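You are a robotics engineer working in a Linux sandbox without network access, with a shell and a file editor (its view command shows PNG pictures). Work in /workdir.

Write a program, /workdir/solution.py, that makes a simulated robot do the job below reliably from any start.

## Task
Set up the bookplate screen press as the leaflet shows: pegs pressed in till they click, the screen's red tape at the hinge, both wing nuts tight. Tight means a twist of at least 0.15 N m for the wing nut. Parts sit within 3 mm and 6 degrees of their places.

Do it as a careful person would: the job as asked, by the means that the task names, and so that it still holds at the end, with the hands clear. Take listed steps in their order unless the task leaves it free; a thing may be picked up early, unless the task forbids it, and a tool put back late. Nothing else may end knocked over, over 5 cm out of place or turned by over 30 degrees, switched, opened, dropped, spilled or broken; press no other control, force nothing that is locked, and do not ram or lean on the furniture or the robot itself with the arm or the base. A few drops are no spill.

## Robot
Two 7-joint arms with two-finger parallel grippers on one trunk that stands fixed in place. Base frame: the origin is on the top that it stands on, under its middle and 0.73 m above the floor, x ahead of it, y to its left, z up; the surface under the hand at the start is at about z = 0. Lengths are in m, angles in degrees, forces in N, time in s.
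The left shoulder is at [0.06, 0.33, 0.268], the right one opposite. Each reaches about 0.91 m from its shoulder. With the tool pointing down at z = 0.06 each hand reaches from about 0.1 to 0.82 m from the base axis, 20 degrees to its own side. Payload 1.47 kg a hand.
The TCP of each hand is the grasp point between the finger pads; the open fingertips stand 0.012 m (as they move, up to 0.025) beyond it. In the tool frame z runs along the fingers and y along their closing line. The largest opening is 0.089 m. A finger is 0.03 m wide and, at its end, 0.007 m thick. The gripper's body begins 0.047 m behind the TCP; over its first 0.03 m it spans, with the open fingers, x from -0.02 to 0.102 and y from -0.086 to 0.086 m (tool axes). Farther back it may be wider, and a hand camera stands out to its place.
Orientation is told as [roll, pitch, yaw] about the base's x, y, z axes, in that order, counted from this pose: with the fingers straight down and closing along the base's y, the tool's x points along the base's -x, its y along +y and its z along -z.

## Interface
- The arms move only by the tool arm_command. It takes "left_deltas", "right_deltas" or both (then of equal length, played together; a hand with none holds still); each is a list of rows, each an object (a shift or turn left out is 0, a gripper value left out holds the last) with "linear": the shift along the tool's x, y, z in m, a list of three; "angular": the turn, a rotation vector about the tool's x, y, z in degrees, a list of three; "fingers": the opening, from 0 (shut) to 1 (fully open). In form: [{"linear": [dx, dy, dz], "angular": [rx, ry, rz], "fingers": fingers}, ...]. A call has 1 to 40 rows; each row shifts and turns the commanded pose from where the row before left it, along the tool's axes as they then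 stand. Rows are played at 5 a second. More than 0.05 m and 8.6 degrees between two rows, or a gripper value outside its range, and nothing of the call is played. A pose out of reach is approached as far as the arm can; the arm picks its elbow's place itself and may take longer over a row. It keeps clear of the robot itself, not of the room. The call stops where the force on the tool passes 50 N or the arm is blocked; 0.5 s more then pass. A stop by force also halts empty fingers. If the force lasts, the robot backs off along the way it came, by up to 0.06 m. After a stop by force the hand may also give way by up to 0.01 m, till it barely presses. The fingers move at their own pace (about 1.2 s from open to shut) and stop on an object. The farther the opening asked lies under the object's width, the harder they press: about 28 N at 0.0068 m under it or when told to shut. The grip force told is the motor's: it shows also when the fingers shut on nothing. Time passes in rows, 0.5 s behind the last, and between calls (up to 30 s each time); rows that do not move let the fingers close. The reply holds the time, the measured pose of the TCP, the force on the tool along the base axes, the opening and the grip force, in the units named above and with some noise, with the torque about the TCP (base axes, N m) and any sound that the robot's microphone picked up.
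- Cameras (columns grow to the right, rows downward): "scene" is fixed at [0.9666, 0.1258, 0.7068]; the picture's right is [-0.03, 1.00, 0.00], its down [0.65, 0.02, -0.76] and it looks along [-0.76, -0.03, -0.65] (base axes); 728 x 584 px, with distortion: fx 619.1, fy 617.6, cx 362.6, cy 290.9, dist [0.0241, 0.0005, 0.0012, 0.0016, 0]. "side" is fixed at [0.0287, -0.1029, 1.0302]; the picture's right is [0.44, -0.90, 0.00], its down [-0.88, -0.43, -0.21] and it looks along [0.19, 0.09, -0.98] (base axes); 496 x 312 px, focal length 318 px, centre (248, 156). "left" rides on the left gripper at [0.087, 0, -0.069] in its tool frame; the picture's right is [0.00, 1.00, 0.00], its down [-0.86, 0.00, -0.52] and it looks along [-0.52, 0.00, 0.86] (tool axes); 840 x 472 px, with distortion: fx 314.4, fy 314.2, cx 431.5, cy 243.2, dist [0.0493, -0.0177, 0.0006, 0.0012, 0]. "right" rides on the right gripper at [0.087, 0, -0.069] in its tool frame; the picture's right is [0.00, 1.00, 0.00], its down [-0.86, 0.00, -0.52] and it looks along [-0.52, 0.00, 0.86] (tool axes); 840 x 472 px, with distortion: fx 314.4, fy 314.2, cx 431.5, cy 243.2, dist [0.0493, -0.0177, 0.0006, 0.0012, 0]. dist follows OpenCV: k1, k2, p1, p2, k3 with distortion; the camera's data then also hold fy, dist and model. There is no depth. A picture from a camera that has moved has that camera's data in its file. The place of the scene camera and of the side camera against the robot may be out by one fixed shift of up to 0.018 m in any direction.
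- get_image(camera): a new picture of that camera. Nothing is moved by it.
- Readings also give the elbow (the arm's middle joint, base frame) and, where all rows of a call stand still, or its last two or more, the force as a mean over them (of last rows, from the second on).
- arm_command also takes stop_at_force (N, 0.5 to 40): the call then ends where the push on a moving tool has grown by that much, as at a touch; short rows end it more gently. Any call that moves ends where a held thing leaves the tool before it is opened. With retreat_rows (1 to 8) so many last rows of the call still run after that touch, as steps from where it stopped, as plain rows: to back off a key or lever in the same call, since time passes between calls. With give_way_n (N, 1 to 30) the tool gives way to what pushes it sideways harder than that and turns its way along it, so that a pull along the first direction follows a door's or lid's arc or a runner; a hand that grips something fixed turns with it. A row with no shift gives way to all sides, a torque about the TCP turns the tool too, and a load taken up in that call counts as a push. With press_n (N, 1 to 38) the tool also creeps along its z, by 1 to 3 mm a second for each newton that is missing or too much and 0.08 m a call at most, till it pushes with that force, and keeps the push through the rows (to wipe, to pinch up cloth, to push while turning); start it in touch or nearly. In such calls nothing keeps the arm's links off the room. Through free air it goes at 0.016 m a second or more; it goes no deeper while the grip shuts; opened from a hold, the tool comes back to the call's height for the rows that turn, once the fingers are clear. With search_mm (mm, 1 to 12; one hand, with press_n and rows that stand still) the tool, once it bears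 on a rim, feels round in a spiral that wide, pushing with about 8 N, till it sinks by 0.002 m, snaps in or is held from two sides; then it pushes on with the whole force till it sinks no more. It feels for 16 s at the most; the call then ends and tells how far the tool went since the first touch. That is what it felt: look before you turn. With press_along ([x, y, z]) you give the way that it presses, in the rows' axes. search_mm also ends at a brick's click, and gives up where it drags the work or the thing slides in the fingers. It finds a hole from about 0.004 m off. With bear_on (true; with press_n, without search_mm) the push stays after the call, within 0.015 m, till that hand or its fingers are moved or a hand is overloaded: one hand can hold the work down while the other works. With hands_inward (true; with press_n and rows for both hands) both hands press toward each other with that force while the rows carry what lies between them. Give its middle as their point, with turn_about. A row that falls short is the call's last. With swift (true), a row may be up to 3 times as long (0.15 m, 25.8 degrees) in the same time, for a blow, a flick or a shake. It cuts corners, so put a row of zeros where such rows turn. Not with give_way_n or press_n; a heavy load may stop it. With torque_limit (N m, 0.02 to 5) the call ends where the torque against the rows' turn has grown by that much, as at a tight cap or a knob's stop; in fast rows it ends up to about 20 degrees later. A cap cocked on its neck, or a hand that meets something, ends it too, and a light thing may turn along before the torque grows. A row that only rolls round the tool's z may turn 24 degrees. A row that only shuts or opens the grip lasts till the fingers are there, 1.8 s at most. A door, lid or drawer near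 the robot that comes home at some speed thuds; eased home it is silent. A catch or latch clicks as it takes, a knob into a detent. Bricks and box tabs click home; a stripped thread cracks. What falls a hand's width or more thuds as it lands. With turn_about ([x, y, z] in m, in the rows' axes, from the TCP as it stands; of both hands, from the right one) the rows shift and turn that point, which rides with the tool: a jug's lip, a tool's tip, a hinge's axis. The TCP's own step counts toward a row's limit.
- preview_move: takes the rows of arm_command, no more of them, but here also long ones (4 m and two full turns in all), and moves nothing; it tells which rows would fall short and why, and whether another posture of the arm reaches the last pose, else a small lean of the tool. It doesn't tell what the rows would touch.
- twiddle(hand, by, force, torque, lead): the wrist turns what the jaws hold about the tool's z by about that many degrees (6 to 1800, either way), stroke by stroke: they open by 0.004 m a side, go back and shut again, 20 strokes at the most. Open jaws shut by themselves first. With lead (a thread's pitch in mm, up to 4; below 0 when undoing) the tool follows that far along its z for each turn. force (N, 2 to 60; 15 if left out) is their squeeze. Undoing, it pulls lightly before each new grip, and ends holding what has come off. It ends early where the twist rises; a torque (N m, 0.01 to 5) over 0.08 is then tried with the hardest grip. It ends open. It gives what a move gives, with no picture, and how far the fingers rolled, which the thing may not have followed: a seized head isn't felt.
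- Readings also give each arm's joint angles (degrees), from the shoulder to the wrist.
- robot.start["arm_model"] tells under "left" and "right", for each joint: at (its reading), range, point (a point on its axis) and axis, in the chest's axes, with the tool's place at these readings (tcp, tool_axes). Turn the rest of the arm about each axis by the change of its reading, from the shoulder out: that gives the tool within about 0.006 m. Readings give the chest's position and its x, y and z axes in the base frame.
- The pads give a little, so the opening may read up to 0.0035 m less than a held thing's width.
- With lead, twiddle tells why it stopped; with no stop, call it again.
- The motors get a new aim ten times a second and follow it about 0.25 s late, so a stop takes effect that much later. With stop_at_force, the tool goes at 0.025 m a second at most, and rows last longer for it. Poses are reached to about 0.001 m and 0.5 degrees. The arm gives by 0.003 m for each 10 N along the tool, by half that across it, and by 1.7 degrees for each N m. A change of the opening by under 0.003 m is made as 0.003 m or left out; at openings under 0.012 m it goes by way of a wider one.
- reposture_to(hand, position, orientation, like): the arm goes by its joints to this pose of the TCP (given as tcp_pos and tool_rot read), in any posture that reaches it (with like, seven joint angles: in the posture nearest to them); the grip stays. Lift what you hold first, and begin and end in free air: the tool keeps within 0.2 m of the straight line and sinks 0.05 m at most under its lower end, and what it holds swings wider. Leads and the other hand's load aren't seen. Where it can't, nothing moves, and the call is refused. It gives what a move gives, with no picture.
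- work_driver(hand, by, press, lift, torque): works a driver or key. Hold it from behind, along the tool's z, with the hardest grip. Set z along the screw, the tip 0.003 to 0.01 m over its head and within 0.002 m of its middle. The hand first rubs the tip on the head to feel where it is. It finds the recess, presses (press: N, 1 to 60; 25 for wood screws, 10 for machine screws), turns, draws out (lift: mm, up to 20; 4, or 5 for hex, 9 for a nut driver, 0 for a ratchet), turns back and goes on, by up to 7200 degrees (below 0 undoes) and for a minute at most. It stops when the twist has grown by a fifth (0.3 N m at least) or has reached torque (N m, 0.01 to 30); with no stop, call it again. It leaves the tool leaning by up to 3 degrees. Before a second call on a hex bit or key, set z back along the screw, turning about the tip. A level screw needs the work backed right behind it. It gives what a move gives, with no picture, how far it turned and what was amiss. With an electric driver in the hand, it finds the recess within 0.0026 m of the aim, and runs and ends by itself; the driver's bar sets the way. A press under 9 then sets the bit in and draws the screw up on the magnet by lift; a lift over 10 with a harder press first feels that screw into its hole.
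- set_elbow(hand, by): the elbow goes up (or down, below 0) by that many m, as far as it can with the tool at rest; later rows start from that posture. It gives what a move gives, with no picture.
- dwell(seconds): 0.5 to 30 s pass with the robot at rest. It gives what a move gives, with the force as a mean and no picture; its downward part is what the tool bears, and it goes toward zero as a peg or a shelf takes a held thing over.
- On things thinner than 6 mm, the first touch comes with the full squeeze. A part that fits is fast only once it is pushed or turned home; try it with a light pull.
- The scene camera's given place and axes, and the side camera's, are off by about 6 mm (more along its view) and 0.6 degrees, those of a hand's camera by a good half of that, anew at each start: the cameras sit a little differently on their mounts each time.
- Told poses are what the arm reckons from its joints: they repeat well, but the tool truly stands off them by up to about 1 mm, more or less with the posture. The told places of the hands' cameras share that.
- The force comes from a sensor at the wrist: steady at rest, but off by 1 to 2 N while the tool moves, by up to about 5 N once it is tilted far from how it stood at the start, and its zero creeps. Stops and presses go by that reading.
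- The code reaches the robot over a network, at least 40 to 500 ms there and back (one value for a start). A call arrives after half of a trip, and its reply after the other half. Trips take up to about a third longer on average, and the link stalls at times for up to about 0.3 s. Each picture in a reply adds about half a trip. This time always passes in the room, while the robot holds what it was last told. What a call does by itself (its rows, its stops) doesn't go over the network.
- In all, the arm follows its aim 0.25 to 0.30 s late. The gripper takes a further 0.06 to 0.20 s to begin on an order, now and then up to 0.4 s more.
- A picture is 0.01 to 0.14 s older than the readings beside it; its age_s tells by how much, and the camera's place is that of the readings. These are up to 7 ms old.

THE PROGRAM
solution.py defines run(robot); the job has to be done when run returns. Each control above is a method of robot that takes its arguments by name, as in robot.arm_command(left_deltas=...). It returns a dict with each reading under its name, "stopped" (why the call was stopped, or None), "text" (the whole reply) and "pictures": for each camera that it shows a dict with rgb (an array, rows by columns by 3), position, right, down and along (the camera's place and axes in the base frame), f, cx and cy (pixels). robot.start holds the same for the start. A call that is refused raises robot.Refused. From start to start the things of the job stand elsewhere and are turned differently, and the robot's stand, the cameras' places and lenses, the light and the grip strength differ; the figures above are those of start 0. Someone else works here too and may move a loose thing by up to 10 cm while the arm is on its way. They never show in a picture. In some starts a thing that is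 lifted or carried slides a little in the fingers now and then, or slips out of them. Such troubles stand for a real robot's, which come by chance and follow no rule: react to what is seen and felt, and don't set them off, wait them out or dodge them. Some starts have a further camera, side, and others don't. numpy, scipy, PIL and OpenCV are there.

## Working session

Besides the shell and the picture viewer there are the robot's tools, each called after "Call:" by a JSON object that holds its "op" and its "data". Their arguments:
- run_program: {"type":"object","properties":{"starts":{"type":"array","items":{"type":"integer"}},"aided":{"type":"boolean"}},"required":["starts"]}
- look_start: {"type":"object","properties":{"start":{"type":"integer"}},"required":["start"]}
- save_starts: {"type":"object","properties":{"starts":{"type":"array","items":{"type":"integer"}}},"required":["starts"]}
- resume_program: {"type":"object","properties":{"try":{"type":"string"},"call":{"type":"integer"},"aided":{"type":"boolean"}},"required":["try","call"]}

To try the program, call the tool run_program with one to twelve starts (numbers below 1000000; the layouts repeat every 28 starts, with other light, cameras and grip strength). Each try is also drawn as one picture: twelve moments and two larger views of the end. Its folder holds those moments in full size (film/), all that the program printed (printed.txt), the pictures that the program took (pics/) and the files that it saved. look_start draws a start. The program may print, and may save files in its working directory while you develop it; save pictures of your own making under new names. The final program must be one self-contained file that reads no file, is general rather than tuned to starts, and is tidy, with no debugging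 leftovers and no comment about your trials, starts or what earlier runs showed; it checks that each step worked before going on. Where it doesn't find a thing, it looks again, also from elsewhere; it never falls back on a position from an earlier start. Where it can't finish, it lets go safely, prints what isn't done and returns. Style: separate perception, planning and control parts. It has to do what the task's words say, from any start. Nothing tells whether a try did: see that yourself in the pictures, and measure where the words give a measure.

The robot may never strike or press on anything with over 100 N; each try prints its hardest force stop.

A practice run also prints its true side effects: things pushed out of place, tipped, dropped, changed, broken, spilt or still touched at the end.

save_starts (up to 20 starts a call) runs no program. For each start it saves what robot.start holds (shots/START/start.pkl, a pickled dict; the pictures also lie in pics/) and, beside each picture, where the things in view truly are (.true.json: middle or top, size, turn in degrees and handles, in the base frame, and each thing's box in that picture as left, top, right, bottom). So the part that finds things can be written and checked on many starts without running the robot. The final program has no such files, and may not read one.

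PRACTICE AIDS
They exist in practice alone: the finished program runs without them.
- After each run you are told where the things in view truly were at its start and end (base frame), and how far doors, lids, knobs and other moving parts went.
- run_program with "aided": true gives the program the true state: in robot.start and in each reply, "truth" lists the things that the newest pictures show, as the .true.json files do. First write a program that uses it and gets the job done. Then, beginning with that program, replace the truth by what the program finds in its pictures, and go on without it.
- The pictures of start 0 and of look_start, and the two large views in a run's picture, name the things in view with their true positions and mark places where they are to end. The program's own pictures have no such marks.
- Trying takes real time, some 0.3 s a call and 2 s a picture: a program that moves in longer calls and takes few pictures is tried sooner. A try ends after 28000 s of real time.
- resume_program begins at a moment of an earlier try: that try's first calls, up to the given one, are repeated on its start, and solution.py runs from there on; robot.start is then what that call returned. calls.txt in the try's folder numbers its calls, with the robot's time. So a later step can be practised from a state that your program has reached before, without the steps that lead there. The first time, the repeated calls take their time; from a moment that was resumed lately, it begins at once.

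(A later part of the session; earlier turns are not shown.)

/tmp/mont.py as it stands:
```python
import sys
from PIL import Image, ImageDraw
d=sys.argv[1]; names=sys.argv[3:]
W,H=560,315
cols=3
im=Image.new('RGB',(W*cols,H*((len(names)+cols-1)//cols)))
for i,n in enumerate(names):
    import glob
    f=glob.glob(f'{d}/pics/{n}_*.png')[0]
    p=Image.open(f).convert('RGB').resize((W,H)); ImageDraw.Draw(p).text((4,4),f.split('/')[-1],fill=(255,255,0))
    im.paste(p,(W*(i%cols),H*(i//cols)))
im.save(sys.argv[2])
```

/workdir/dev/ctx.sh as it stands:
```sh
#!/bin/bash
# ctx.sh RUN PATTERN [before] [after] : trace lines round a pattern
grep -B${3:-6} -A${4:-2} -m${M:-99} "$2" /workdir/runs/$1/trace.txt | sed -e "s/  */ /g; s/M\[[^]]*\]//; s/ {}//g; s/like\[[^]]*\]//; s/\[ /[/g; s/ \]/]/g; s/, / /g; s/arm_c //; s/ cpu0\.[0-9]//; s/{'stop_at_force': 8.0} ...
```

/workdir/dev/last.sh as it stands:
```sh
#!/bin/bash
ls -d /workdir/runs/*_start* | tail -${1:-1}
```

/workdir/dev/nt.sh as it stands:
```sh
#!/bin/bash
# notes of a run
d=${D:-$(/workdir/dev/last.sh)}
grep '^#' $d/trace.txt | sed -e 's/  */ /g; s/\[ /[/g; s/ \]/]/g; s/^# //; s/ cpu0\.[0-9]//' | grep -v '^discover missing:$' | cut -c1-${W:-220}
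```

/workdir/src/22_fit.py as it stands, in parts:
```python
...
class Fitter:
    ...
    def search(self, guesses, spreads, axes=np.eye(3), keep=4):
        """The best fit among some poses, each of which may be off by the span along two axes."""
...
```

```bash
cd /workdir && sed -n 40,81p src/10_shapes.py; cat dev/spy.py dev/lib3.py; sed -n 1,60p dev/rec.py | cut -c1-200
```

```text
# ---- The press board. Its frame lies on the table under the middle of the hinge; x points from
# the pegs to the hinge.

BOARD_TOP = 20 * MM
YELLOW_HOLES = np.array([(-85, 25, 20), (-85, -25, 20), (-122, 54, 20)]) * MM
BLACK_HOLES = np.array([(-187, 68, 20), (-187, -68, 20)]) * MM
RINGS = np.vstack([YELLOW_HOLES, BLACK_HOLES])
RING_RADIUS = 8.15 * MM
STUDS = np.array([(-32, 55, 0), (-32, -55, 0)]) * MM
SLOT = np.array([-132, -110, 20]) * MM
TABLE_TOP = box((-530, 270), (-610, 610), [0])


def board_shape():
    solids = [box((-212.2, 10.3), (-125.1, 105.2), (0, 19.9)),
              box((-65, -3), (-89, 89), (31, 34)),
              box((-46, -42.7), (-89, 89), (34, 43)),
              box((-183.8, -80.2), (-121, -99), (20, 32.1)),
              np.vstack([box((-178, -86), (-113.6, -106.4), [32.1]), SLOT + (0, 0, 12.2 * MM)])]
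    for side in (1, -1):
        solids += [box((-65, -46), (side * 86, side * 89), (34, 43)),
                   box((-21.5, -6.5), (side * 39, side * 42), (34, 41)),
                   box((-21.5, -6.5), (side * 68, side * 71), (34, 41)),
                   box((-7, 7), (side * 90.2, side * 101), (20, 39.5)),
                   drum(2.8, (34, 84), (-32, side * 55), 12),
                   drum(2.8, (20, 26), (-122, side * 36), 12)]
    solids += [spot(radius, 20, ring[:2]) for ring in RINGS / MM for radius in (3, 7.1, 9.3)]
    return Shape(3, *[(None, corners) for corners in solids])


BOARD = board_shape()

# ---- The leaflet. Its frame lies under the middle of its lower edge; x points away from the press.

LEAFLET_LEAN = turn("y", 30)
LEAFLET_HALF_WIDTH = 210 * MM


def leaflet_blocks(pose, half_width=LEAFLET_HALF_WIDTH):
    across = (-half_width / MM, half_width / MM)
    return [Block.around(pose @ LEAFLET_LEAN, box((0, 90), across, (0, 307))),
            Block.around(pose, box((0, 195), across, (0, 8)))]
KINDS={k.name:k for k in STEPS+[RACK,JAW_REST]}
class Pk(pickle.Pickler):
    def persistent_id(s,o): return ('K',o.name) if isinstance(o,Kind) else None
class Up(pickle.Unpickler):
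    def persistent_load(s,p): return KINDS[p[1]]
    def find_class(s,m,n): return globals()[n] if n in('Thing','Block','Camera','Load') else super().find_class(m,n)
def plain(o): return {k:v for k,v in o.__dict__.items()}
def dump_state(job,robot,k):
    b=job.bench; B=lambda L:[(x.pose,x.half,x.radius) for x in L]; T=lambda L:[(t.kind.name,t.pose,t.score,t.floor) for t in L]
    st=dict(k=k,t=robot.last['t'],n=robot.n,board=b.board,table=b.table,leaflet=B(b.leaflet),seen=b.seen,loose=T(b.loose),fitted=T(b.fitted),
            hands={s:(h.camera.mount,h.camera.white,h.aim) for s,h in job.rig.hands.items()},start={a:robot.start[a] for a in('arm_model','chest axes','chest position')})
    pickle.dump(st,open(f'state{k}.pkl','wb'))
def load_state(job,st):
    b=job.bench; b.set_board(st['table']); b.board=st['board']; b.leaflet=[Block(*x) for x in st['leaflet']]; b.seen=st['seen']
    b.loose[:]=[Thing(KINDS[n],p,s,(),f) for n,p,s,f in st['loose']]; b.fitted[:]=[Thing(KINDS[n],p,s,(),f,min(KINDS[n].seats,key=lambda S:gap(S,p)[0]),True) for n,p,s,f in st['fitted']]
    for s,h in job.rig.hands.items(): h.camera.mount,h.camera.white,h.aim=st['hands'][s]
def pz(T): return f"{T[:3,3]*1e3} h{heading(T):.1f} s{slant(T):.1f}"
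def dz(a,b): l,r=difference(a,b); return f"{l*1e3}{r}"
def spy(robot):
    G=globals()
    def wrap(owner,name,post=None,pre=None):
        f=G[name] if owner is None else getattr(owner,name)
        def g(*a,**k):
            x=pre(*a,**k) if pre else None; t=time.process_time(); r=f(*a,**k)
            if post: robot.note(name,post(r,x,*a,**k),f'cpu{time.process_time()-t:.1f}')
            return r
        if owner is None: G[name]=g
        else: setattr(owner,name,g)
    def tr(kind,P):
        key={'jaw':'clamp','wing nut':'wing','yellow peg':'yellow','black peg':'black'}.get(kind.name,kind.name)
        c=[t for t in robot.truth or [] if key in t['name']]
        if not c: return ''
        t=min(c,key=lambda t:np.linalg.norm(np.array(t['centre'])-P)); return f"TRUE d{(P-t['centre'])*1e3} y{t.get('yaw')} t{t.get('tilt')}"
    wrap(None,'fit_load',lambda r,x,v,l,*a:f"{l.kind.name} v{len(v)} {a} {dz(l.pose,r)} {tr(l.kind,transform(v[-1].tool@r,l.kind.shape.middle))}")
    wrap(None,'fit_offered',lambda r,x,v,k,p:f"{dz(p,r)} {tr(k,transform(r,k.shape.middle))}")
    wrap(Bench,'measure_board',lambda r,x,b,*a,**k:'NONE' if r is None else f"{dz(x,r)} {pz(r)} e{Fitter(BOARD,r,a[0],b.fitted_blocks()+b.loose_blocks()+list(a[1] if len(a)>1 else [])).judge(r).edge:.2f}",lambda b,*a,**k:b.board)
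    wrap(Bench,'remeasure',lambda r,x,b,t,v:f"{t.kind.name} {r} {dz(x[0],t.pose)} sc{x[1]:.2f}>{t.score:.2f} {'roll%.0f'%t.roll if t.roll else ''} {tr(t.kind,t.middle)}",lambda b,t,v:(t.pose,t.score))
    wrap(Bench,'inspect',lambda r,x,b,p,v:f"{p.kind.name} {r} {dz(p.seat,p.pose)} {tr(p.kind,transform(b.board,p.middle))}")
    wrap(Hand,'wrench',lambda r,x,h,*a:f"{r} in {robot.n-x} calls, left {h.twist:.2f}",lambda *a:robot.n)
    def routed(r,x,R):
        if r is None: pickle.dump((R.ends,R.points,[(b.pose,b.half,b.radius) for b in R.for_links.blocks],R.kinematics.base),open(f'noway{robot.n}.pkl','wb'))
        return f"{r and len(r)} {R.end_rooms*1e3} {R.ends[1].round()}"
    wrap(Router,'route',routed)
    wrap(Bench,'forget',lambda r,x,b,t:f"{t.kind.name} {t.middle*1e3}")
    wrap(Bench,'discover',lambda r,x,b,v:' '.join(f"{t.kind.name}{(t.middle*1e3).round()}{t.score:.2f}" for t in b.loose if t not in x)+' missing:'+','.join(k.name for k in STEPS if b.missing(k)),lambda b,v:list(b.loose))
    wrap(Handler,'pick_up',None,lambda s,t,p:robot.note('PICK',t.kind.name,t.middle*1e3,p.side,f'cost{p.cost:.1f} slant{slant(p.tool):.0f} open{p.opening*1e3:.0f}'))
    wrap(Handler,'hand_over',None,lambda *a:robot.note('HANDOVER'))
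    wrap(Handler,'lay_down',None,lambda *a:robot.note('LAYDOWN'))
    wrap(Hand,'lower',lambda r,x,h,g,l,*a,**k:f"limit{l} above{r*1e3:.1f} off{(h.pose-g)[:2,3]*1e3} F{h.force} click{int(h.clicked)}")
    if 'more_spies' in G: more_spies(robot,wrap,tr)
def run(robot):
    robot=Rec(robot); st=None; t0=time.time()
    if RESUME:
        st=pickle.load(open(RESUME,'rb')); robot.start={**robot.start,**st['start']}; robot.n=st['n']
    spy(robot); job=Job(robot); P=print
    globals()['print']=lambda *a:(P(*a),robot.note('PRINT',*a))
    try:
        if st: load_state(job,st)
        if st and isinstance(st['k'],str):
            st['k']=int(st['k'][:-1]); kind=KINDS[list(job.steps())[st['k']+1][0].rstrip(' 123')]; h=max(job.rig.hands.values(),key=lambda h:gap(h.pose,h.park)[0])
            job.bench.lose(kind,h.pose[:3,3]); job.recover()
        for k,(name,action) in enumerate(job.steps()):
            if st and k<=st['k']: continue
            if k>LAST: break
            robot.tag=name; robot.note('STEP',k,name); globals().update(JOB=job,KK=k)
            if not job.attempt(name,action): P('GAVE UP',name); break
            dump_state(job,robot,k); robot.note('STATE',k,'call',robot.n)
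        job.finish()
    except BaseException: P(traceback.format_exc()[-700:])
    finally: robot.save(); P(f'real {time.time()-t0:.0f}s cpu {time.process_time():.0f}s')
exec(open('/workdir/dev/lib2.py').read())
import subprocess,time
exec(open('/workdir/dev/spy.py').read())
def last(): return '/workdir/'+subprocess.check_output('/workdir/dev/last.sh').decode().strip().replace('/workdir/','')
class FakeRobot:
    Refused=KeyError
    def __init__(s,st): s.start=st
def restore(d,k):
    st=pickle.load(open(f'{d}/state{k}.pkl','rb')); job=Job(FakeRobot({**start(int(d.split('start')[-1])%28),**st['start']})); load_state(job,st); return job
class Pics:
    def __init__(s,d,job): s.d=d; s.log=[p for f in sorted(glob.glob(d+'/log*.pkl')) for p in pickle.load(open(f,'rb'))]; s.job=job
    def __getitem__(s,i):
        p=dict(s.log[i]); h=p['hand']; r=p['read']; p['rgb']=cv2.imdecode(p.pop('png'),1); H=s.job.rig.hands[h]; O=s.job.rig.other(H); H.reply=O.reply=r
        v=View(p,H.pose,H.opening,H.camera,O.blocks()+H.kinematics.column()); v.read=r; v.tag=p['tag']; v.side=h; v.truth=p.get('truth'); v.n=p['n']; return v
def near(b,x,y): return min(b.loose,key=lambda t:np.hypot(t.middle[0]*1e3-x,t.middle[1]*1e3-y))

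# ---------------- dev only
import pickle, time, traceback, os
np.set_printoptions(precision=1,suppress=True,linewidth=200)
class Rec:
    def __init__(s,robot): s.r=robot; s.start=robot.start; s.Refused=robot.Refused; s.log=[]; s.last=robot.start; s.n=0; s.tag=''; s.calls=[]; s.truth=None
    def __getattr__(s,name):
        def call(**k):
            s.n+=1; r=getattr(s.r,name)(**k)
            if name=='get_image':
                h=k['camera']; p=dict(r['pictures'][h]); p['png']=cv2.imencode('.png',p.pop('rgb'))[1]
                p.update(tag=s.tag,n=s.n,hand=h,read={a:v for a,v in s.last.items() if a not in('pictures','text','truth','arm_model')},truth=r.get('truth')); s.log.append(p); s.truth=r.get('truth')
                s.calls.append(f"{s.n} PIC {h[0]} #{len(s.log)-1}")
            elif name!='preview_move':
                s.last=r
                h=k.get('hand') or ('left' if 'left_deltas' in k else 'right' if 'right_deltas' in k else None) or getattr(s,'h','left'); s.h=h
                ex={a:(v[-70:] if isinstance(v,str) else v) for a,v in r.items() if not (a.startswith('left_') or a.startswith('right_') or a.startswith('stopped in') or a in('text','truth','pictures'
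                opt={a:v for a,v in k.items() if 'deltas' not in a and a not in('hand','position','orientation','like','seconds','by')}
                s.calls.append(f"{s.n} {r['t']} {name[:5]} {h[0]} {len(k.get(h+'_deltas',[]))} {opt} p{np.array(r[h+'_tcp_pos'])*1e3} r{r[h+'_tool_rot']} F{r[h+'_force']} M{r[h+'_moment']} {'like%s'%n
            else: s.calls.append(f"{s.n} preview {r['text'][:150]}")
            return r
        return call
    def note(s,*a): s.calls.append('# '+' '.join(map(str,a)))
    def save(s): [pickle.dump(s.log[k:k+50],open(f'log{k//50:02d}.pkl','wb')) for k in range(0,len(s.log),50)]; open('trace.txt','w').write('\n'.join(s.calls)+'\n')
```

```bash
cd /workdir && grep -n "def finger_boxes" -B22 -A34 src/*.py | cut -d- -f3- | cut -c1-140; grep -n "class Obstacles" -A32 src/30_planning.py | cut -d- -f2-
```

```text
# ---- The robot

MAX_OPENING = 89 * MM
PAD_HALF_WIDTH = 15.5 * MM
CAMERA_SEAT = np.array([87, 0, -69]) * MM
HAND_BOXES = [box((-24, 24), (-53, 53), (-65, -42)),
              box((-37, 37), (-55, 55), (-150, -65)),
              box((72, 103), (-18, 18), (-112, -61)),
              box((37, 72), (-18, 18), (-130, -85)),
              box((-55, -37), (-16, 16), (-122, -82))]
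MAST = [Block.around(np.eye(4), box((-2, 2), (-2, 2), (-50, 0)), 47 * MM),
        Block.around(np.eye(4), box((-100, 70), (-25, 25), (88, 108))),
        Block.around(np.eye(4), box((-32, 32), (-32, 32), (30, 90))),
        Block.around(shift(z=0.1) @ turn("y", -12), box((-18, 18), (-16, 16), (0, 900)))]
TABLE = Block.around(np.eye(4), box((-500, 1000), (-1000, 1000), (-100, 0)))


def finger_reach(opening):
    """How far the fingertips stand beyond the TCP; they swing on 55 mm links."""
    return 25.4 * MM - 55 * MM + np.sqrt((55 * MM) ** 2 - (opening / 2 - 9 * MM) ** 2)


src/10_shapes.py:29:def finger_boxes(opening):
    """Pad, backing and knuckle of both fingers in the tool frame."""
    side, tip = opening / 2 / MM, finger_reach(opening) / MM
    return [box(x, sign * (side + np.array(y)), tip + np.array(z))
            for x, y, z in (((-15.5, 15.5), (0, 7), (-42, 0)),
                            ((-9, 9), (7, 13), (-50, -8)),
                            ((-15, 15), (0, 19), (-70, -42)),
                            ((-12, 12), (19, 50 - side / 5), (-88, -56)))
            for sign in (1, -1)]


# ---- The press board. Its frame lies on the table under the middle of the hinge; x points from
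# the pegs to the hinge.

BOARD_TOP = 20 * MM
YELLOW_HOLES = np.array([(-85, 25, 20), (-85, -25, 20), (-122, 54, 20)]) * MM
BLACK_HOLES = np.array([(-187, 68, 20), (-187, -68, 20)]) * MM
RINGS = np.vstack([YELLOW_HOLES, BLACK_HOLES])
RING_RADIUS = 8.15 * MM
STUDS = np.array([(-32, 55, 0), (-32, -55, 0)]) * MM
SLOT = np.array([-132, -110, 20]) * MM
TABLE_TOP = box((-530, 270), (-610, 610), [0])


def board_shape():
    solids = [box((-212.2, 10.3), (-125.1, 105.2), (0, 19.9)),
              box((-65, -3), (-89, 89), (31, 34)),
              box((-46, -42.7), (-89, 89), (34, 43)),
              box((-183.8, -80.2), (-121, -99), (20, 32.1)),
              np.vstack([box((-178, -86), (-113.6, -106.4), [32.1]), SLOT + (0, 0, 12.2 * MM)])]
    for side in (1, -1):
        solids += [box((-65, -46), (side * 86, side * 89), (34, 43)),
                   box((-21.5, -6.5), (side * 39, side * 42), (34, 41)),
                   box((-21.5, -6.5), (side * 68, side * 71), (34, 41)),
                   box((-7, 7), (side * 90.2, side * 101), (20, 39.5)),
25:class Obstacles:
    """Blocks stacked into arrays, so that the distance to all of them is quickly found."""

    def __init__(self, blocks):
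        self.blocks = blocks
        self.poses, self.halves, self.radii = (np.array([getattr(block, name) for block in blocks])
                                               for name in ("pose", "half", "radius"))

    def _distances(self, points, chosen):
        local = (points - self.poses[chosen, None, :3, 3]) @ self.poses[chosen, :3, :3]
        excess = np.abs(local) - self.halves[chosen, None]
        outside = np.linalg.norm(np.maximum(excess, 0), axis=2)
        return (outside + np.minimum(excess.max(2), 0)).min(1) - self.radii[chosen]

    def clearance(self, points, radius=0.0, enough=0.05):
        """The least distance from some spheres to the blocks, capped at what is enough."""
        points = points.reshape(-1, 3)
        middle = (points.min(0) + points.max(0)) / 2
        spread = np.linalg.norm(points - middle, axis=1).max() + radius + enough
        near = self._distances(middle, slice(None)) < spread
        return float((self._distances(points, near) - radius).min(initial=enough))


class Kinematics:
    """One arm's joints: forward and inverse, for many postures at once."""
    LINK_RADIUS = 55 * MM
    BERTH = 35 * MM     # how far the robot keeps one arm from the other

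    def __init__(self, start, side):
        model = start["arm_model"][side]
        chest = rigid(np.array(start["chest axes"]).T, start["chest position"])
        self.zero = np.array(model["at"], float)
        self.low, self.high = np.array(model["range"], float).T
```

```bash
cd /workdir && M=1 W=200 dev/ctx.sh 044_start260 "PICK jaw" 0 22 | cut -c1-200; cat > /tmp/lf.py <<'E'
import glob,re,numpy as np,collections
R=collections.defaultdict(list)
for f in sorted(glob.glob('/workdir/runs/04[234]_*/trace.txt')):
    L=open(f).read().split('\n'); kind=None
    for i,l in enumerate(L):
        if l.startswith('# PICK'): kind=re.match(r'# PICK ([a-z ]+)',l).group(1); st=0; tare=None
        if kind is None or l.startswith('#') or 'PIC' in l or not l: continue
        F=np.array(eval(re.search(r'F(\[[^]]*\])',l).group(1))); M=np.array(eval(re.search(r'M(\[[^]]*\])',l).group(1)))
        p=np.array(re.search(r' p\[([^]]*)\]',l).group(1).split(),float)
        w=l.split()
        if w[2]=='dwell': tare=F; tm=M
        if w[2]=='arm_c' and w[4]=='4' and 'stop_at' not in l and abs(p[2]-pp[2]-16)<3 and tare is not None:
            R[kind].append(np.r_[F-tare,M-tm]); 
            if np.linalg.norm(F-tare)>2.2: print(f[14:26],w[0],kind,(F-tare).round(1),(M-tm).round(2))
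            kind=None
        pp=p
np.set_printoptions(precision=2,suppress=True,linewidth=150)
for k,v in R.items():
    v=np.array(v); print(k,len(v),np.median(v,0),v.std(0),np.percentile(np.linalg.norm(v[:,:3],axis=1),[50,90,100]))
E
python3 /tmp/lf.py
```

```text
# PICK jaw [248.7 325.2 4.9] right cost0.8 slant8 open38
# route 2 [15. 15.] [-54. -50. -0. 151. 0. 79. -134.]
487 754.7 repos l 0 p[299.9 382.2 250.6] r[1.9 1.4 -174.9] F[-0.1 -0.6 0.2] w34.4/0.1 q[-14 -49 0 152 2 76 -10]
488 758.2 repos l 0 p[200.3 519.8 260.3] r[-0.1 0.1 100.3] F[0.0 -0.9 0.3] w34.4/0.1 q[-50 -50 -3 151 -2 79 -131]
# route 4 [15. 15.] [70. 58. 0. 52. 8. 73. 49.]
489 760.6 repos r 0 p[184.6 -412.6 325.4] r[-17.8 19.2 -46.8] F[0.4 0.5 -1.8] w22.3/0.1 q[-13 -44 -4 136 -9 113 -153]
490 762.8 repos r 0 p[289.3 -241.6 401.3] r[-14.8 12.3 -63.4] F[0.2 0.4 -1.4] w22.3/0.2 q[4 -28 6 113 10 113 -107]
491 764.9 repos r 0 p[405.2 -85.3 365.1] r[-16.0 0.8 -94.3] F[0.4 0.6 -1.2] w22.3/0.1 q[22 1 8 93 10 100 -56]
492 767.2 repos r 0 p[408.8 137.3 253.4] r[-10.1 -7.3 -127.2] F[0.2 0.4 -0.9] w22.3/0.0 q[46 29 5 72 7 86 -3]
493 769.4 repos r 0 p[263.8 327.7 85.9] r[-2.0 -7.9 -160.8] F[-0.1 0.3 -1.1] w22.3/0.0 q[69 59 2 51 6 74 50]
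494 770.9 r 1 p[263.7 327.7 85.6] r[-2.1 -7.9 -160.8] F[-0.1 0.0 -1.6] w37.5/0.1 q[69 59 2 51 6 74 50]
495 772.2 dwell r 0 p[263.7 327.7 85.6] r[-2.1 -7.9 -160.8] F[-0.1 0.0 -1.5] w37.5/0.0 q[69 59 2 51 6 74 50]
496 PIC r #52
# remeasure jaw True [0.4 -0.2 0.5][1.2 -0. -0.3] sc1.21>1.39 TRUE d[-0.4 0.2 0.5] y110.0 t23 cpu1.9
# discover missing:
497 775.9 r 1 p[263.1 328.6 85.7] r[-1.1 -7.8 -160.9] F[0.1 0.2 -1.1] w37.5/0.0 q[70 60 2 48 5 76 50]
498 778.5 r 8 saf p[257.7 327.7 49.6] r[-1.1 -7.8 -160.9] F[0.0 0.4 -1.0] w37.5/0.0 q[70 61 2 52 6 71 50]
499 779.8 r 2 saf p[256.5 328.2 41.7] r[-1.1 -7.8 -160.9] F[0.1 0.0 -1.1] w37.5/0.1 q[70 62 2 52 5 70 50]
500 781.5 r 1 p[256.9 327.9 41.4] r[-1.1 -7.8 -160.9] F[-0.2 0.4 -1.0] w23.9/28.1 q[70 62 2 52 5 70 50]
501 783.3 r 4 p[257.3 328.1 57.6] r[-1.2 -7.8 -160.9] F[-0.3 0.5 -1.5] w23.9/27.9 q[70 61 2 52 5 72 50]
502 785.2 r 1 p[261.3 327.7 85.4] r[-1.1 -7.8 -160.9] F[0.0 0.3 -1.8] w23.9/27.9 q[70 60 2 49 5 75 50]
# route 4 [15. 10.1] [56. 50. 0. 60. 13. 79. -127.]
503 786.6 repos r 0 p[261.2 327.5 169.1] r[-1.1 -7.8 -160.9] F[0.1 0.3 -1.7] w23.9/27.8 q[70 61 2 34 5 90 52]
042_start253 528 jaw  [ 0.8  5.2 -0.8] [ 0.17 -0.02 -0.19]
yellow peg  101 [ 0.   0.  -0.1  0.   0.   0. ] [0.21 0.2  0.25 0.03 0.03 0.01] [0.33 0.58 0.94]
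black peg  78 [ 0.   0.  -0.2  0.  -0.   0. ] [0.22 0.2  0.24 0.03 0.03 0.01] [0.33 0.58 1.1 ]
platen  36 [-0.1   0.1  -0.9  -0.01 -0.01  0.  ] [0.2  0.19 0.24 0.03 0.03 0.01] [0.94 1.32 1.5 ]
screen  35 [ 0.    0.   -1.4   0.05 -0.01  0.  ] [0.23 0.21 0.42 0.07 0.07 0.01] [1.49 1.79 2.01]
jaw  73 [ 0.    0.   -0.5   0.01  0.    0.  ] [0.2  0.65 0.23 0.04 0.03 0.03] [0.55 0.86 5.32]
spacer  76 [ 0.    0.   -0.15  0.    0.    0.  ] [0.21 0.2  0.26 0.03 0.03 0.01] [0.37 0.55 0.83]
wing nut  82 [ 0.   -0.05 -0.2   0.01  0.    0.  ] [0.21 0.28 0.23 0.04 0.03 0.01] [0.37 0.73 0.93]
squeegee  27 [ 0.   -0.1  -0.5   0.    0.   -0.01] [0.21 0.18 0.22 0.03 0.03 0.01] [0.6  0.91 1.03]
```

```bash
cd /workdir; sed -n 1,24p src/30_planning.py; grep -n "class Router" -A95 src/30_planning.py | cut -d- -f2-; grep -n "^# \(STATE\|INJECT\)" runs/044_start270/trace.txt | tail -4; D=runs/044_start270 W=150 dev/nt.sh | grep -A22 "INJECT jaw" | tail -24; ls runs/044_start270
```

```text
# ======================================================================================
# Planning
# ======================================================================================

def skin(corners, spacing):
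    """Points spread over the surface of the box around some corners."""
    ticks = [np.linspace(a, b, int(np.ceil((b - a) / spacing)) + 1)
             for a, b in zip(corners.min(0), corners.max(0))]
    grid = np.stack(np.meshgrid(*ticks, indexing="ij"), -1)
    inner = np.zeros(grid.shape[:3], bool)
    inner[1:-1, 1:-1, 1:-1] = True
    return grid[~inner]


@lru_cache(maxsize=None)
def hand_skin(opening, coarse=False):
    """Points on the fingers and on the rest of the hand, in the tool frame."""
    fingers, scale = finger_boxes(opening), 2.5 * MM if coarse else MM
    return (np.vstack([skin(corners, 5 * scale) for corners in fingers[:4]]),
            np.vstack([skin(corners, 8 * scale) for corners in fingers[4:]]
                      + [skin(corners, 16 * MM) for corners in HAND_BOXES]))


162:class Router:
    """Finds a clear way between two postures, high enough to pass over unseen things.

    A way is a list of postures between which all joints turn evenly.
    """
    MARGIN, CRUISE = 15 * MM, 75 * MM
    WEIGHTS = np.array([1, 1, 1, 0.8, 0.5, 0.5, 0.3])

    def __init__(self, kinematics, blocks, points, start, goal):
        self.kinematics, self.points, self.ends = kinematics, points, np.array([start, goal])
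        self.for_links = Obstacles(blocks)
        self.for_hand = Obstacles(blocks + kinematics.column() + kinematics.keep_out())
        self.end_tools = kinematics.forward(self.ends)[0]
        self.end_rooms = np.array([*map(self._room, self.end_tools,
                                        kinematics.link_spheres(self.ends))])
        self.margin, self.most_strain = self.MARGIN, max(1.0, *kinematics.strain(self.ends))

    @classmethod
    def swing(cls, a, b):
        """How far apart two postures are; the joints near the hand count for less."""
        return (np.abs(b - a) * cls.WEIGHTS).max(-1)

    def _room(self, tool, spheres):
        return min(self.for_hand.clearance(transform(tool, self.points), enough=self.MARGIN),
                   self.for_links.clearance(spheres, Kinematics.LINK_RADIUS, self.MARGIN))

    def _lowest(self, tools):
        return (tools[:, 2, :3] @ self.points.T).min(1) + tools[:, 2, 3]

    def _clear(self, a, b):
        """Whether a stretch is clear; near an end of the way it may be as tight and low as that."""
        postures = np.linspace(b, a, int(self.swing(a, b) / 2) + 1, endpoint=False)
        tools = self.kinematics.forward(postures)[0]
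        from_ends = tools[:, None, :3, 3] - self.end_tools[:, :3, 3]
        climb = self._lowest(self.end_tools) - 13 * MM + np.linalg.norm(from_ends[..., :2], axis=2)
        if ((self._lowest(tools) < np.minimum(self.CRUISE, climb.min(1))).any()
                or self.kinematics.strain(postures).max() > self.most_strain + 0.01):
            return False
        needed = self.end_rooms - 2 * MM + 0.05 * np.linalg.norm(from_ends, axis=2)
        needed = np.minimum(self.margin, needed.min(1))
        spheres = self.kinematics.link_spheres(postures)
        return all(self._room(tools[k], spheres[k]) >= needed[k]
                   for k in sorted(range(len(tools)), key=lambda k: k % 5))

    def route(self):
        """The way, or None."""
        for ways, self.margin in itertools.product((self._over_the_top, self._by_trees),
                                                   (self.MARGIN, 0.6 * self.MARGIN)):
            for way in ways():
                if all(map(self._clear, way, way[1:])):
                    return self._shortened(way)
        return None

    def _over_the_top(self):
        yield list(self.ends)
        for height in (0.13, 0.17, 0.22, 0.28):
            tools = self.end_tools.copy()
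            tools[:, 2, 3] = np.maximum(tools[:, 2, 3], height)
            tops, reached = self.kinematics.solve(tools, self.ends)
            yield [self.ends[0], *tops[reached], self.ends[1]]

    def _by_trees(self):
        """Grows a tree of clear stretches from each end; yields a way where the two meet."""
        def closest(tree, posture):
            return tree[self.swing(np.array([way[-1] for way in tree]), posture).argmin()]

        random, trees = np.random.default_rng(0), [[[end]] for end in self.ends]
        for side in (0, 1) * 1000:
            target = (np.average(self.ends, axis=0, weights=random.random(2))
                      + random.normal(size=7) * (30, 25, 10, 25, 25, 25, 40))
            way = closest(trees[side], target)
            share = min(1, random.uniform(2, 20) / self.swing(way[-1], target))
            step = way[-1] + share * (target - way[-1])
            if self._clear(way[-1], step):
                trees[side].append([*way, step])
                other = closest(trees[1 - side], step)
                if self._clear(step, other[-1]):
                    yield [*way, step, *other[::-1]][::1 - 2 * side]

    def _shortened(self, way):
        """A way without the stops that can be left out."""
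        if len(way) < 3:
            return way
        skip = next((k for k in range(len(way) - 1, 1, -1) if self._clear(way[0], way[k])), 1)
        return [way[0], *self._shortened(way[skip:])]


def sight_pose(target, distance, yaw, lean):
    """The tool pose that shows a point in the free part of the picture.

    The line of sight has the given compass direction and leans that far from the vertical.
    """
    return (shift(*target) @ turn("z", yaw) @ turn("y", -lean) @ shift(z=distance)
            @ turn("y", 20) @ DOWN @ shift(*-CAMERA_SEAT))
606:# STATE 7 call 455
632:# INJECT jaw [424.1  85.  121.6]
635:# STATE 7d call 475
649:# STATE 8 call 482
INJECT jaw [424.1 85. 121.6]
STATE 7d call 475
PRINT The jaw slipped out of the fingers over its place.
measure_board [1.8 0.4 -0.3][0.1 0. 0.1] [458. 30.4 -0.3] h0.3 s0.1 e0.77
inspect jaw True [-0.9 0.7 0.][-0.6 -1.2 -0.7] TRUE d[1. -0.2 -0.1] y-91.0 t0
route 2 [15. 15.] [35. -1. 0. 128. -5. 56. -52.]
measure_board [-0.1 0.1 -0.1][0. 0. -0.] [457.9 30.5 -0.1] h0.3 s0.0 e0.79
inspect jaw True [-1.1 0.3 0.][-0.8 -0.4 -0.9] TRUE d[0.6 -0.4 -0.] y-91.0 t0
STATE 8 call 482
STEP 9 jaw 2
PICK jaw [193.6 107.9 6.5] right cost0.7 slant25 open38
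route 2 [15. 15.] [-54. -50. -0. 151. -0. 79. -134.]
route 3 [15. 15.] [67. 30. -0. 100. 11. 73. 21.]
remeasure jaw True [0.3 -0.4 -2.][-0.5 2.1 -0.1] sc1.31>1.37 TRUE d[-0.3 -0.2 -0.] y130.0 t23 cpu2.0
route 4 [15. 10.1] [40. 9. 0. 124. 0. 46. -140.]
PRINT The jaw slipped out of the fingers over its place.
measure_board [-2.1 -0.3 -0.3][0. 0. -0.1] [455.7 30.1 -0.3] h0.2 s0.0 e0.74
inspect jaw False [0. 0. 0.][0. 0. 0.] TRUE d[-0.1 -28. -14.] y-9.0 t103
route 2 [15. 15.] [40. 3. -0. 125. 3. 48. 146.]
measure_board [-0. -0. -0.1][0. 0. -0.1] [455.7 30.1 -0.1] h0.1 s0.0 e0.77
inspect jaw False [0. 0. 0.][0. 0. 0.] TRUE d[-0.2 -28. -14.] y-9.0 t103
PRINT jaw 2: the jaw is not in its place
route 2 [15. 15.] [44. 3. 0. 118. -6. 58. 89.]
calls.txt
film
film.png
log00.pkl
log01.pkl
pics
printed.txt
solution.py
state0.pkl
state1.pkl
state2.pkl
state3.pkl
state4.pkl
state5.pkl
state6.pkl
state7.pkl
state7d.pkl
state8.pkl
trace.txt
```

```bash
cd /workdir && D=runs/044_start270 W=150 dev/nt.sh | grep -A400 "jaw 2: the jaw is not" | grep -v route | head -30; ls runs/044_start270/pics | grep png | tail -32 | tr '\n' ' '; grep -n "PRINT jaw 2: the jaw is not" -B4 runs/044_start270/trace.txt | cut -c1-100
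```

```text
PRINT jaw 2: the jaw is not in its place
discover jaw[418. 10. 53.]0.93 missing: cpu5.2
forget jaw [417.7 9.7 52.7]
PRINT jaw 2: no hand can bring the jaw from where it lies to its place
discover jaw[411. 7. 46.]1.03 missing: cpu4.2
forget jaw [411.4 7.5 46.5]
PRINT jaw 2: no hand can bring the jaw from where it lies to its place
discover jaw[423. 13. 45.]0.89 missing: cpu4.9
forget jaw [423.2 13.3 45.]
PRINT jaw 2: no hand can bring the jaw from where it lies to its place
discover jaw[419. -1. 46.]0.97 missing: cpu5.5
forget jaw [418.7 -0.8 46.1]
PRINT jaw 2: no hand can bring the jaw from where it lies to its place
discover jaw[423. 5. 46.]0.85 missing:jaw cpu12.5
forget jaw [422.7 4.7 45.8]
discover jaw[418. 18. 48.]0.83 missing:jaw cpu8.0
forget jaw [417.7 17.7 48.4]
discover jaw[412. 2. 47.]0.99 missing: cpu10.5
forget jaw [411.7 1.9 46.8]
PRINT jaw 2: no hand can bring the jaw from where it lies to its place
discover jaw[421. -4. 40.]0.82 missing:jaw cpu13.4
forget jaw [421.1 -4. 39.7]
discover jaw[417. 6. 48.]1.01 missing: cpu4.3
forget jaw [417.5 6.3 47.5]
PRINT jaw 2: no hand can bring the jaw from where it lies to its place
discover jaw[417. 7. 46.]0.98 missing: cpu5.0
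forget jaw [416.9 6.6 46.1]
PRINT jaw 2: no hand can bring the jaw from where it lies to its place
discover jaw[423. 14. 45.]0.92 missing: cpu3.8
forget jaw [422.8 13.7 44.7]
450_left.png 453_left.png 464_right.png 477_right.png 499_right.png 502_right.png 511_left.png 528_left.png 531_left.png 540_right.png 554_right.png 558_right.png 562_right.png 568_right.png 572_right.png 575_right.png 581_right.png 585_right.png 589_right.png 594_right.png 598_right.png 603_right.png 608_right.png 611_right.png 616_right.png 621_right.png 626_right.png 629_right.png 633_right.png 639_right.png 644_right.png 648_right.png 685-507 746.0 dwell r 0 {} p[423.4 -17.9 170.7] r[-0.1, -4.9, 71.2] F[-0.6, 0.0, 0.1] M[0.0, -0.08, 
686-508 PIC r #55
687-# measure_board [-0.  -0.  -0.1][ 0.   0.  -0.1] [455.7  30.1  -0.1] h0.1 s0.0 e0.77 cpu0.3
688-# inspect jaw False [0. 0. 0.][0. 0. 0.] TRUE d[ -0.2 -28.  -14. ] y-9.0 t103 cpu0.3
689:# PRINT jaw 2: the jaw is not in its place
```

```bash
cd /workdir && python3 /tmp/mont.py runs/044_start270 /tmp/m.png 554 558 562 568 572 575
```

```text
(no output)
```

View /tmp/m.png

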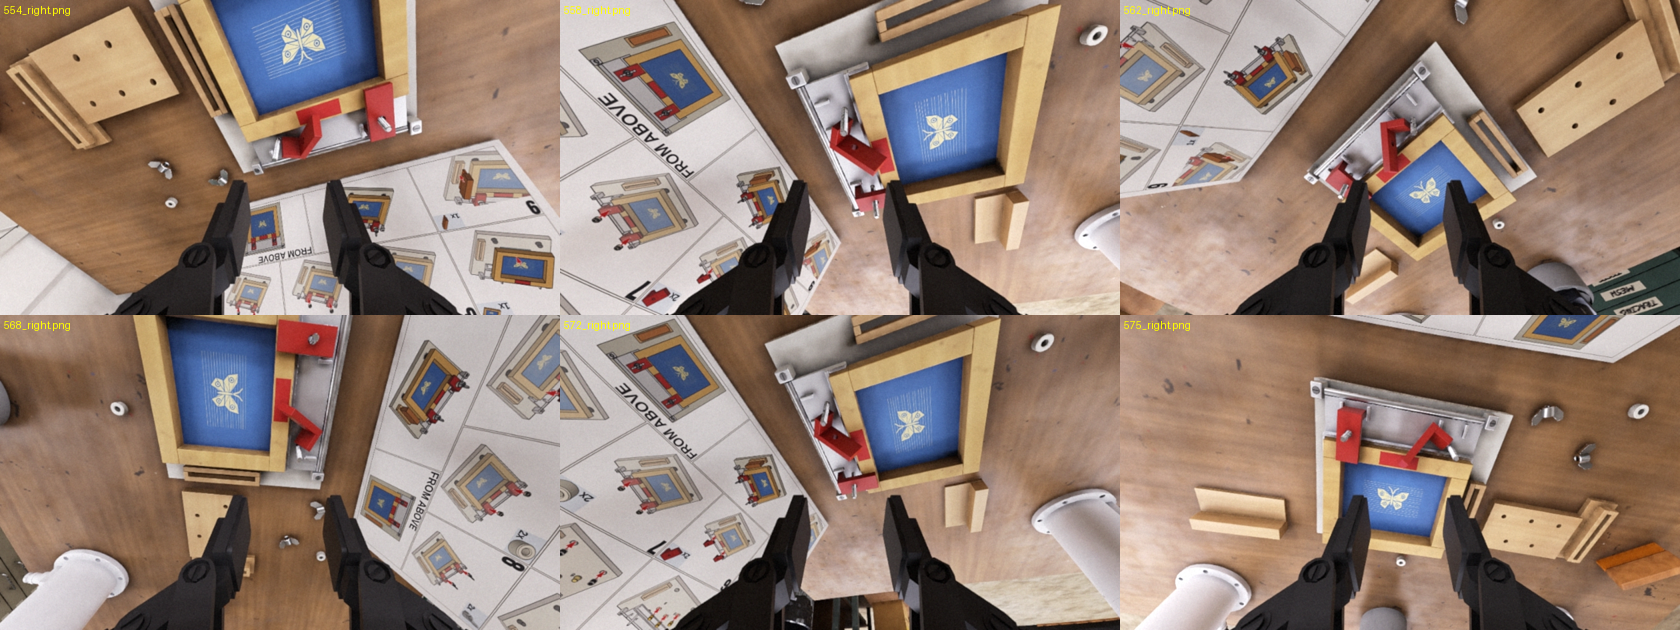

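```bash
cd /workdir && cat src/22_fit.py | sed -n 1,150p
```

```text
class Sketch:
    """How a shape at some pose would look in a view, given the blocks that may hide it."""

    def __init__(self, view, shape, pose, others=()):
        self.view, self.shape, self.pose, self.others = view, shape, pose, others
        self.eye = transform(invert(pose), view.eye)
        drawn = shape.outline(self.eye)
        self.drawn = drawn[self._shown(shape.points[drawn])]
        self.points = transform(pose, shape.points[self.drawn])
        self.pixels = view.project(self.points)
        ahead = view.project(self.points + MM * shape.tangents[self.drawn] @ pose[:3, :3].T)
        along = ahead - self.pixels
        lengths = np.linalg.norm(along, axis=1) + 1e-9
        self.along = along / lengths[:, None]
        self.across = self.along[:, ::-1] * (1, -1)
        self.weights = lengths / lengths.max(initial=1e-9)
        self.share = len(self.drawn) / max(1, len(drawn))

    def _shown(self, points):
        return self.view.shows(transform(self.pose, points), self.others)

    def _moved(self, points, shifts):
        """Pixels of some points, for each of several small shifts."""
        pixels = self.view.project(points + np.vstack([np.zeros(3), MM * np.eye(3)])[:, None])
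        return pixels[0] + np.tensordot(shifts / MM, pixels[1:] - pixels[0], 1)

    def strokes(self):
        """The mask of the pixels along the outline."""
        ends = self.shape.tangents[self.drawn] @ self.pose[:3, :3].T * 3 * MM
        lines = self.view.project(np.stack([self.points - ends, self.points + ends], 1))
        return cv2.polylines(np.zeros(self.view.rgb.shape[:2], np.uint8), np.int32(lines * 8),
                             False, 1, thickness=5, shift=3)

    def edge_match(self, shifts=np.zeros((1, 3)), edges=None):
        """For each shift of the shape, how well its outline lies on edges of the picture."""
        if not len(self.points):
            return np.zeros(len(shifts))
        x, y = self.across.T
        wanted = np.c_[x * x - y * y, 2 * x * y] * (self.weights / self.weights.sum())[:, None]
        found = look_up(self.view.edges if edges is None else edges,
                        self._moved(self.points, shifts))
        return found.reshape(len(shifts), -1) @ wanted.ravel()

    def paint_match(self, shifts=np.zeros((1, 3))):
        """For each shift of the shape, the share of its surface that has the right colour."""
        total, count = np.zeros(len(shifts)), 0
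        for paint, dabs in self.shape.dabs.items():
            dabs = dabs[~self.shape.hides(dabs[:, 0], self.eye)]
            points, normals = dabs[self._shown(dabs[:, 0])].transpose(1, 0, 2)
            if len(points):
                facing = np.clip(3 * normals @ self.eye / np.linalg.norm(self.eye), 0.01, 1)
                pixels = self._moved(transform(self.pose, points), shifts)
                total += look_up(self.view.paints[paint], pixels) @ facing / facing.sum() ** 0.5
                count += facing.sum() ** 0.5
        return total / max(1, count)

    def grey_around(self):
        """The share of a grey shape's close surroundings that is just as grey."""
        view, greys = self.view, GREYS.intersection(self.shape.dabs)
        if not greys or not len(self.points):
            return 0.0
        step = self.across * 3 * MM * view.focus[0] / np.linalg.norm(self.eye - self.shape.middle)
        pixels = np.vstack([self.pixels + step, self.pixels - step])
        behind = transform(invert(self.pose), view.eye + view.rays(pixels))
        beside = ~self.shape.hides(behind, self.eye) * look_up(view.free, pixels[None])[0]
        grey = np.max([look_up(view.paints[paint], pixels[None])[0] for paint in greys], axis=0)
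        return float(grey @ beside / max(1, beside.sum()))

    def edge_offsets(self, reach):
        """How far across the outline the picture's edge lies at each point, and how clear it is."""
        ticks = np.arange(-np.ceil(4 * reach) - 2, np.ceil(4 * reach) + 3) / 2
        lines = self.pixels[:, None] + self.across[:, None] * ticks[:, None]
        tones = sum(look_up(self.view.tones, lines + side * self.along[:, None])
                    for side in (-1, 0, 1)) / 3
        slopes, ticks = np.linalg.norm(tones[:, 2:] - tones[:, :-2], axis=2), ticks[1:-1]
        before, at, after, ticks = slopes[:, :-2], slopes[:, 1:-1], slopes[:, 2:], ticks[1:-1]
        clear = at ** 2 / (at ** 2 + EDGE_STEP ** 2) * ((at >= before) & (at > after))
        best = (clear * at ** 0.3 * np.exp(-0.5 * (ticks / reach) ** 2)).argmax(1)
        before, at, after, clear = (rows[np.arange(len(best)), best]
                                    for rows in (before, at, after, clear))
        fraction = (after - before) / np.maximum(8 * at - 4 * (before + after), 1e-6)
        return ticks[best] + fraction, clear

    def equations(self, tries, reach):
        """How each of some poses moves the outline's points, how they should move, and weights."""
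        points = self.shape.points[self.drawn]
        moved = self.view.project([transform(pose, points) for pose in tries])
        offsets, clear = self.edge_offsets(reach)
        return (((moved - self.pixels) * self.across).sum(2).T, offsets,
                clear * self.weights * min(2, 150 / len(offsets)))


@dataclass
class Fit:
    """A pose of a shape with how well it agrees with the pictures.

    edge:   the match of its outline
    paint:  the share of its surface that has the right colour
    stray:  the share of its surroundings that could be taken for its surface
    share:  the share of it that shows
    """
    pose: np.ndarray
    edge: float
    paint: float
    stray: float
    share: float

    @property
    def score(self):
        """Ranks the poses of one thing."""
        return (self.edge + 0.5 * self.paint) * min(1.0, 0.5 + self.share)

    @property
    def merit(self):
        """Ranks the places where a thing may be."""
        return (self.score - min(self.stray, 0.3)) * min(1.0, self.share + 0.2)

    @property
    def clarity(self):
        """The match of the outline, with credit for a colour that stands out."""
        return self.edge + 0.3 * max(0, self.paint - self.stray - 0.4)

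    def convinces(self, kind, expected=False):
        """Whether a thing of that kind is there; colour counts for less where it is expected."""
        return (self.clarity > kind.clarity and self.paint > (0.05 if expected else 0.3)
                and self.share > 0.4)


class Fitter:
    """Fits a shape that is somewhere near a pose to some views, with blocks that may hide it."""

    def __init__(self, shape, near, views, blocks=(), span=10 * MM):
        self.shape, self.views, self.span = shape, views, span
        self.middle = transform(near, shape.middle)
        self.hiders = []
        for view in views:
            line = np.linspace(self.middle, view.eye, 30)
            self.hiders.append([block for block in [*blocks, *view.robot]
                                if block.distance(line).min() < shape.radius + span + 10 * MM])

    def sketches(self, pose):
        return [Sketch(view, self.shape, pose, hiders)
                for view, hiders in zip(self.views, self.hiders)]

    def judge(self, pose):
        sketches = self.sketches(pose)
        shares = np.array([sketch.share for sketch in sketches]) + 1e-9
        matches = [(sketch.edge_match()[0], sketch.paint_match()[0], sketch.grey_around())
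```

```bash
cd /workdir && sed -n 150,205p src/22_fit.py; cat dev/lib2.py | cut -c1-220; grep -n "class Shape" -A42 src/00_head.py | cut -d- -f2-
```

```text
        matches = [(sketch.edge_match()[0], sketch.paint_match()[0], sketch.grey_around())
                   for sketch in sketches]
        return Fit(pose, *np.average(matches, axis=0, weights=shares), shares.max())

    def refine(self, pose, spreads, axes=np.eye(3), reach=3.0):
        """Moves the shape till its outline lies on the edges that are within reach (pixels).

        The spreads tell how far it may shift (mm) along and turn (degrees) about the given axes.
        """
        frame = rigid(axes, transform(pose, self.shape.middle))
        units = np.array(spreads) * np.repeat([MM, np.radians(1)], 3)
        inside, values = invert(frame) @ pose, np.zeros(6)
        for reach in np.geomspace(reach, 0.9, 6):
            pose, *tries = [frame @ nudge((values + 0.01 * step) * units) @ inside
                            for step in np.vstack([np.zeros(6), np.eye(6)])]
            rows = [sketch.equations(tries, reach) for sketch in self.sketches(pose)
                    if len(sketch.points) > 5]
            if not rows:
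                break
            moves, offsets, weights = map(np.concatenate, zip(*rows))
            slopes, step = moves / 0.01, np.zeros(6)
            for scale in (reach, 0.6 * reach, 0.4 * reach, 0.4 * reach):
                trust = weights / (1 + ((offsets - slopes @ step) / scale) ** 2)
                step = np.linalg.solve(slopes.T * trust @ slopes + np.eye(6),
                                       slopes.T * trust @ offsets - values)
            values += step
        return self.judge(frame @ nudge(values * units) @ inside)

    def loosen(self, fit, margin):
        """A fit in which the shape may lean any way, if that matches better by a margin."""
        free = self.refine(fit.pose, (5, 5, 5, 10, 10, 10), reach=4 + self.shape.radius / (15 * MM))
        return max(fit, replace(free, edge=free.edge - margin), key=lambda fit: fit.score)

    def search(self, guesses, spreads, axes=np.eye(3), keep=4):
        """The best fit among some poses, each of which may be off by the span along two axes."""
        blur = max(1 * MM, 0.05 * self.shape.radius)
        shifts = level_grid(np.zeros(3), self.span, max(blur, self.span / 12))
        shifts = shifts.reshape(-1, 3) @ axes.T
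        widths = [blur * view.focus[0] / np.linalg.norm(view.eye - self.middle)
                  for view in self.views]
        fields = [cv2.GaussianBlur(view.edges, (0, 0), width)
                  for view, width in zip(self.views, widths)]
        ranked = []
        for pose in guesses:
            sketches = self.sketches(pose)
            scores = sum(sketch.share * (sketch.edge_match(shifts, edges)
                                         + 0.5 * sketch.paint_match(shifts))
                         for sketch, edges in zip(sketches, fields))
            scores /= sum(sketch.share for sketch in sketches) + 0.05
            ranked.append((scores.max(), shift(*shifts[scores.argmax()]) @ pose))
        starts = []
        for _, pose in sorted(ranked, key=lambda entry: -entry[0]):
            if len(starts) < keep and not any(close(pose, other, 10 * MM, 24) for other in starts):
                starts.append(pose)
        return max((self.refine(pose, spreads, axes, max(3, *widths)) for pose in starts),
                   key=lambda fit: fit.score)
exec(open('/workdir/dev/lib.py').read())
CAL=pickle.load(open('/workdir/dev/cal.pkl','rb'))
def cviews(d):
    cams={h:Camera(*CAL[(d,h)][:2]) for h in('left','right') if (d,h) in CAL}
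    ok=set(cams); cams={h:cams.get(h,Camera()) for h in('left','right')}
    V,_=views(d,cams); return [v for v in V if v.side in ok]
def facing(v,P,size,px):
    d=np.array(P)-v.eye; d/=np.linalg.norm(d); a=np.cross(d,[0,0,1.])
    a=a/np.linalg.norm(a) if np.linalg.norm(a)>0.1 else -v.pose[:3,0]; b=np.cross(d,a)
    t=(np.arange(px)-(px-1)/2)*size/px
    return np.array(P)+t[None,:,None]*a+t[:,None,None]*b
def crop(v,P,size,px,im=None):
    return np.clip(v.sample(v.rgb if im is None else im,facing(v,P,size,px)),0,255).astype(np.uint8)
def alltruth(V):
    T={}
    for v in V:
        for t in v.truth: T.setdefault((t['name'],tuple(np.round(np.array(t['centre'][:2])/.008))),t)
    out=[]
    for t in T.values():
        if not any(o['name']==t['name'] and np.linalg.norm(np.subtract(o['centre'],t['centre']))<.006 for o in out): out.append(t)
    return out
def overlay(v,shape,pose,size,px,others=(),P=None,dots=True):
    P=transform(pose,shape.middle) if P is None else np.array(P); g=facing(v,P,size,px); im=np.clip(cv2.remap(np.float32(v.rgb*(190/v.camera.white)),np.float32(v.project(g)),None,cv2.INTER_CUBIC),0,255).astype(np.uint8)
    if not dots: return im
    sk=Sketch(v,shape,pose,others); a=(g[0,1]-g[0,0]); b=(g[1,0]-g[0,0]); d=P-v.eye; Q=sk.points-v.eye; Q=Q*((d@d)/(Q@d))[:,None]-d
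    uv=np.c_[Q@a/(a@a),Q@b/(b@b)]+(px-1)/2
    for p in uv: cv2.circle(im,tuple(np.int32(p*16).tolist()),10,(0,255,0),-1,cv2.LINE_AA,4)
    return im
def partviews(d):
    G={}
    for v in cviews(d):
        if v.tag[0]=='part': G.setdefault((v.tag[1],tuple(v.tag[2])),[]).append(v)
    return [(k[0],[t for t in alltruth(V) if t['name']==k[0] and np.linalg.norm(np.subtract(t['centre'],k[1]))<.004],V) for k,V in G.items()]
164:class Shape:
    """A body made of painted convex solids, with sample points on its edges and faces."""

    def __init__(self, spacing, *solids):
        self.solids = [corners for _, corners in solids]
        self.corners = np.vstack(self.solids)
        self.middle = (self.corners.min(0) + self.corners.max(0)) / 2
        self.radius = np.linalg.norm(self.corners - self.middle, axis=1).max()
        hulls = [ConvexHull(corners) for corners in self.solids]
        planes = [np.unique(hull.equations.round(6), axis=0) for hull in hulls]
        self.planes = np.vstack(planes)
        self.groups = np.cumsum([0] + [len(group) for group in planes[:-1]])
        edges = np.array([row for hull in hulls for row in self._edges(hull, spacing * MM)])
        self.points, self.tangents, self.sides = edges[:, 0], edges[:, 1], edges[:, 2:]
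        on_level_face = np.abs(self.sides[..., 2]).max(1) > 0.99
        self.creased = (edges[:, 2] * edges[:, 3]).sum(1) < np.where(on_level_face, 0.8, 0.5)
        self.dabs = {}
        for (paint, _), hull in zip(solids, hulls):
            if paint:
                self.dabs[paint] = np.vstack([self.dabs.get(paint, np.zeros((0, 2, 3))),
                                              self._dabs(hull, 2 * spacing * MM)])

    @staticmethod
    def _edges(hull, spacing):
        for face, neighbours in enumerate(hull.neighbors):
            for opposite, other in enumerate(neighbours):
                sides = hull.equations[[face, other], :3]
                if other > face and sides[0] @ sides[1] < 0.995:
                    a, b = hull.points[np.delete(hull.simplices[face], opposite)]
                    length = np.linalg.norm(b - a)
                    count = max(1, round(length / spacing))
                    for share in (np.arange(count) + 0.5) / count:
                        yield a + share * (b - a), (b - a) / length, *sides

    @staticmethod
    def _dabs(hull, spacing):
        """Points strewn over a solid's surface, each with the normal there."""
        triangles = hull.points[hull.simplices]
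        spans = triangles[:, 1:] - triangles[:, :1]
        areas = np.linalg.norm(np.cross(spans[:, 0], spans[:, 1]), axis=1)
        random, count = np.random.default_rng(0), int(hull.area / spacing ** 2) + 1
        faces = random.choice(len(areas), count, p=areas / areas.sum())
        points = np.einsum("ni,nij->nj", random.dirichlet((1, 1, 1), count), triangles[faces])
```

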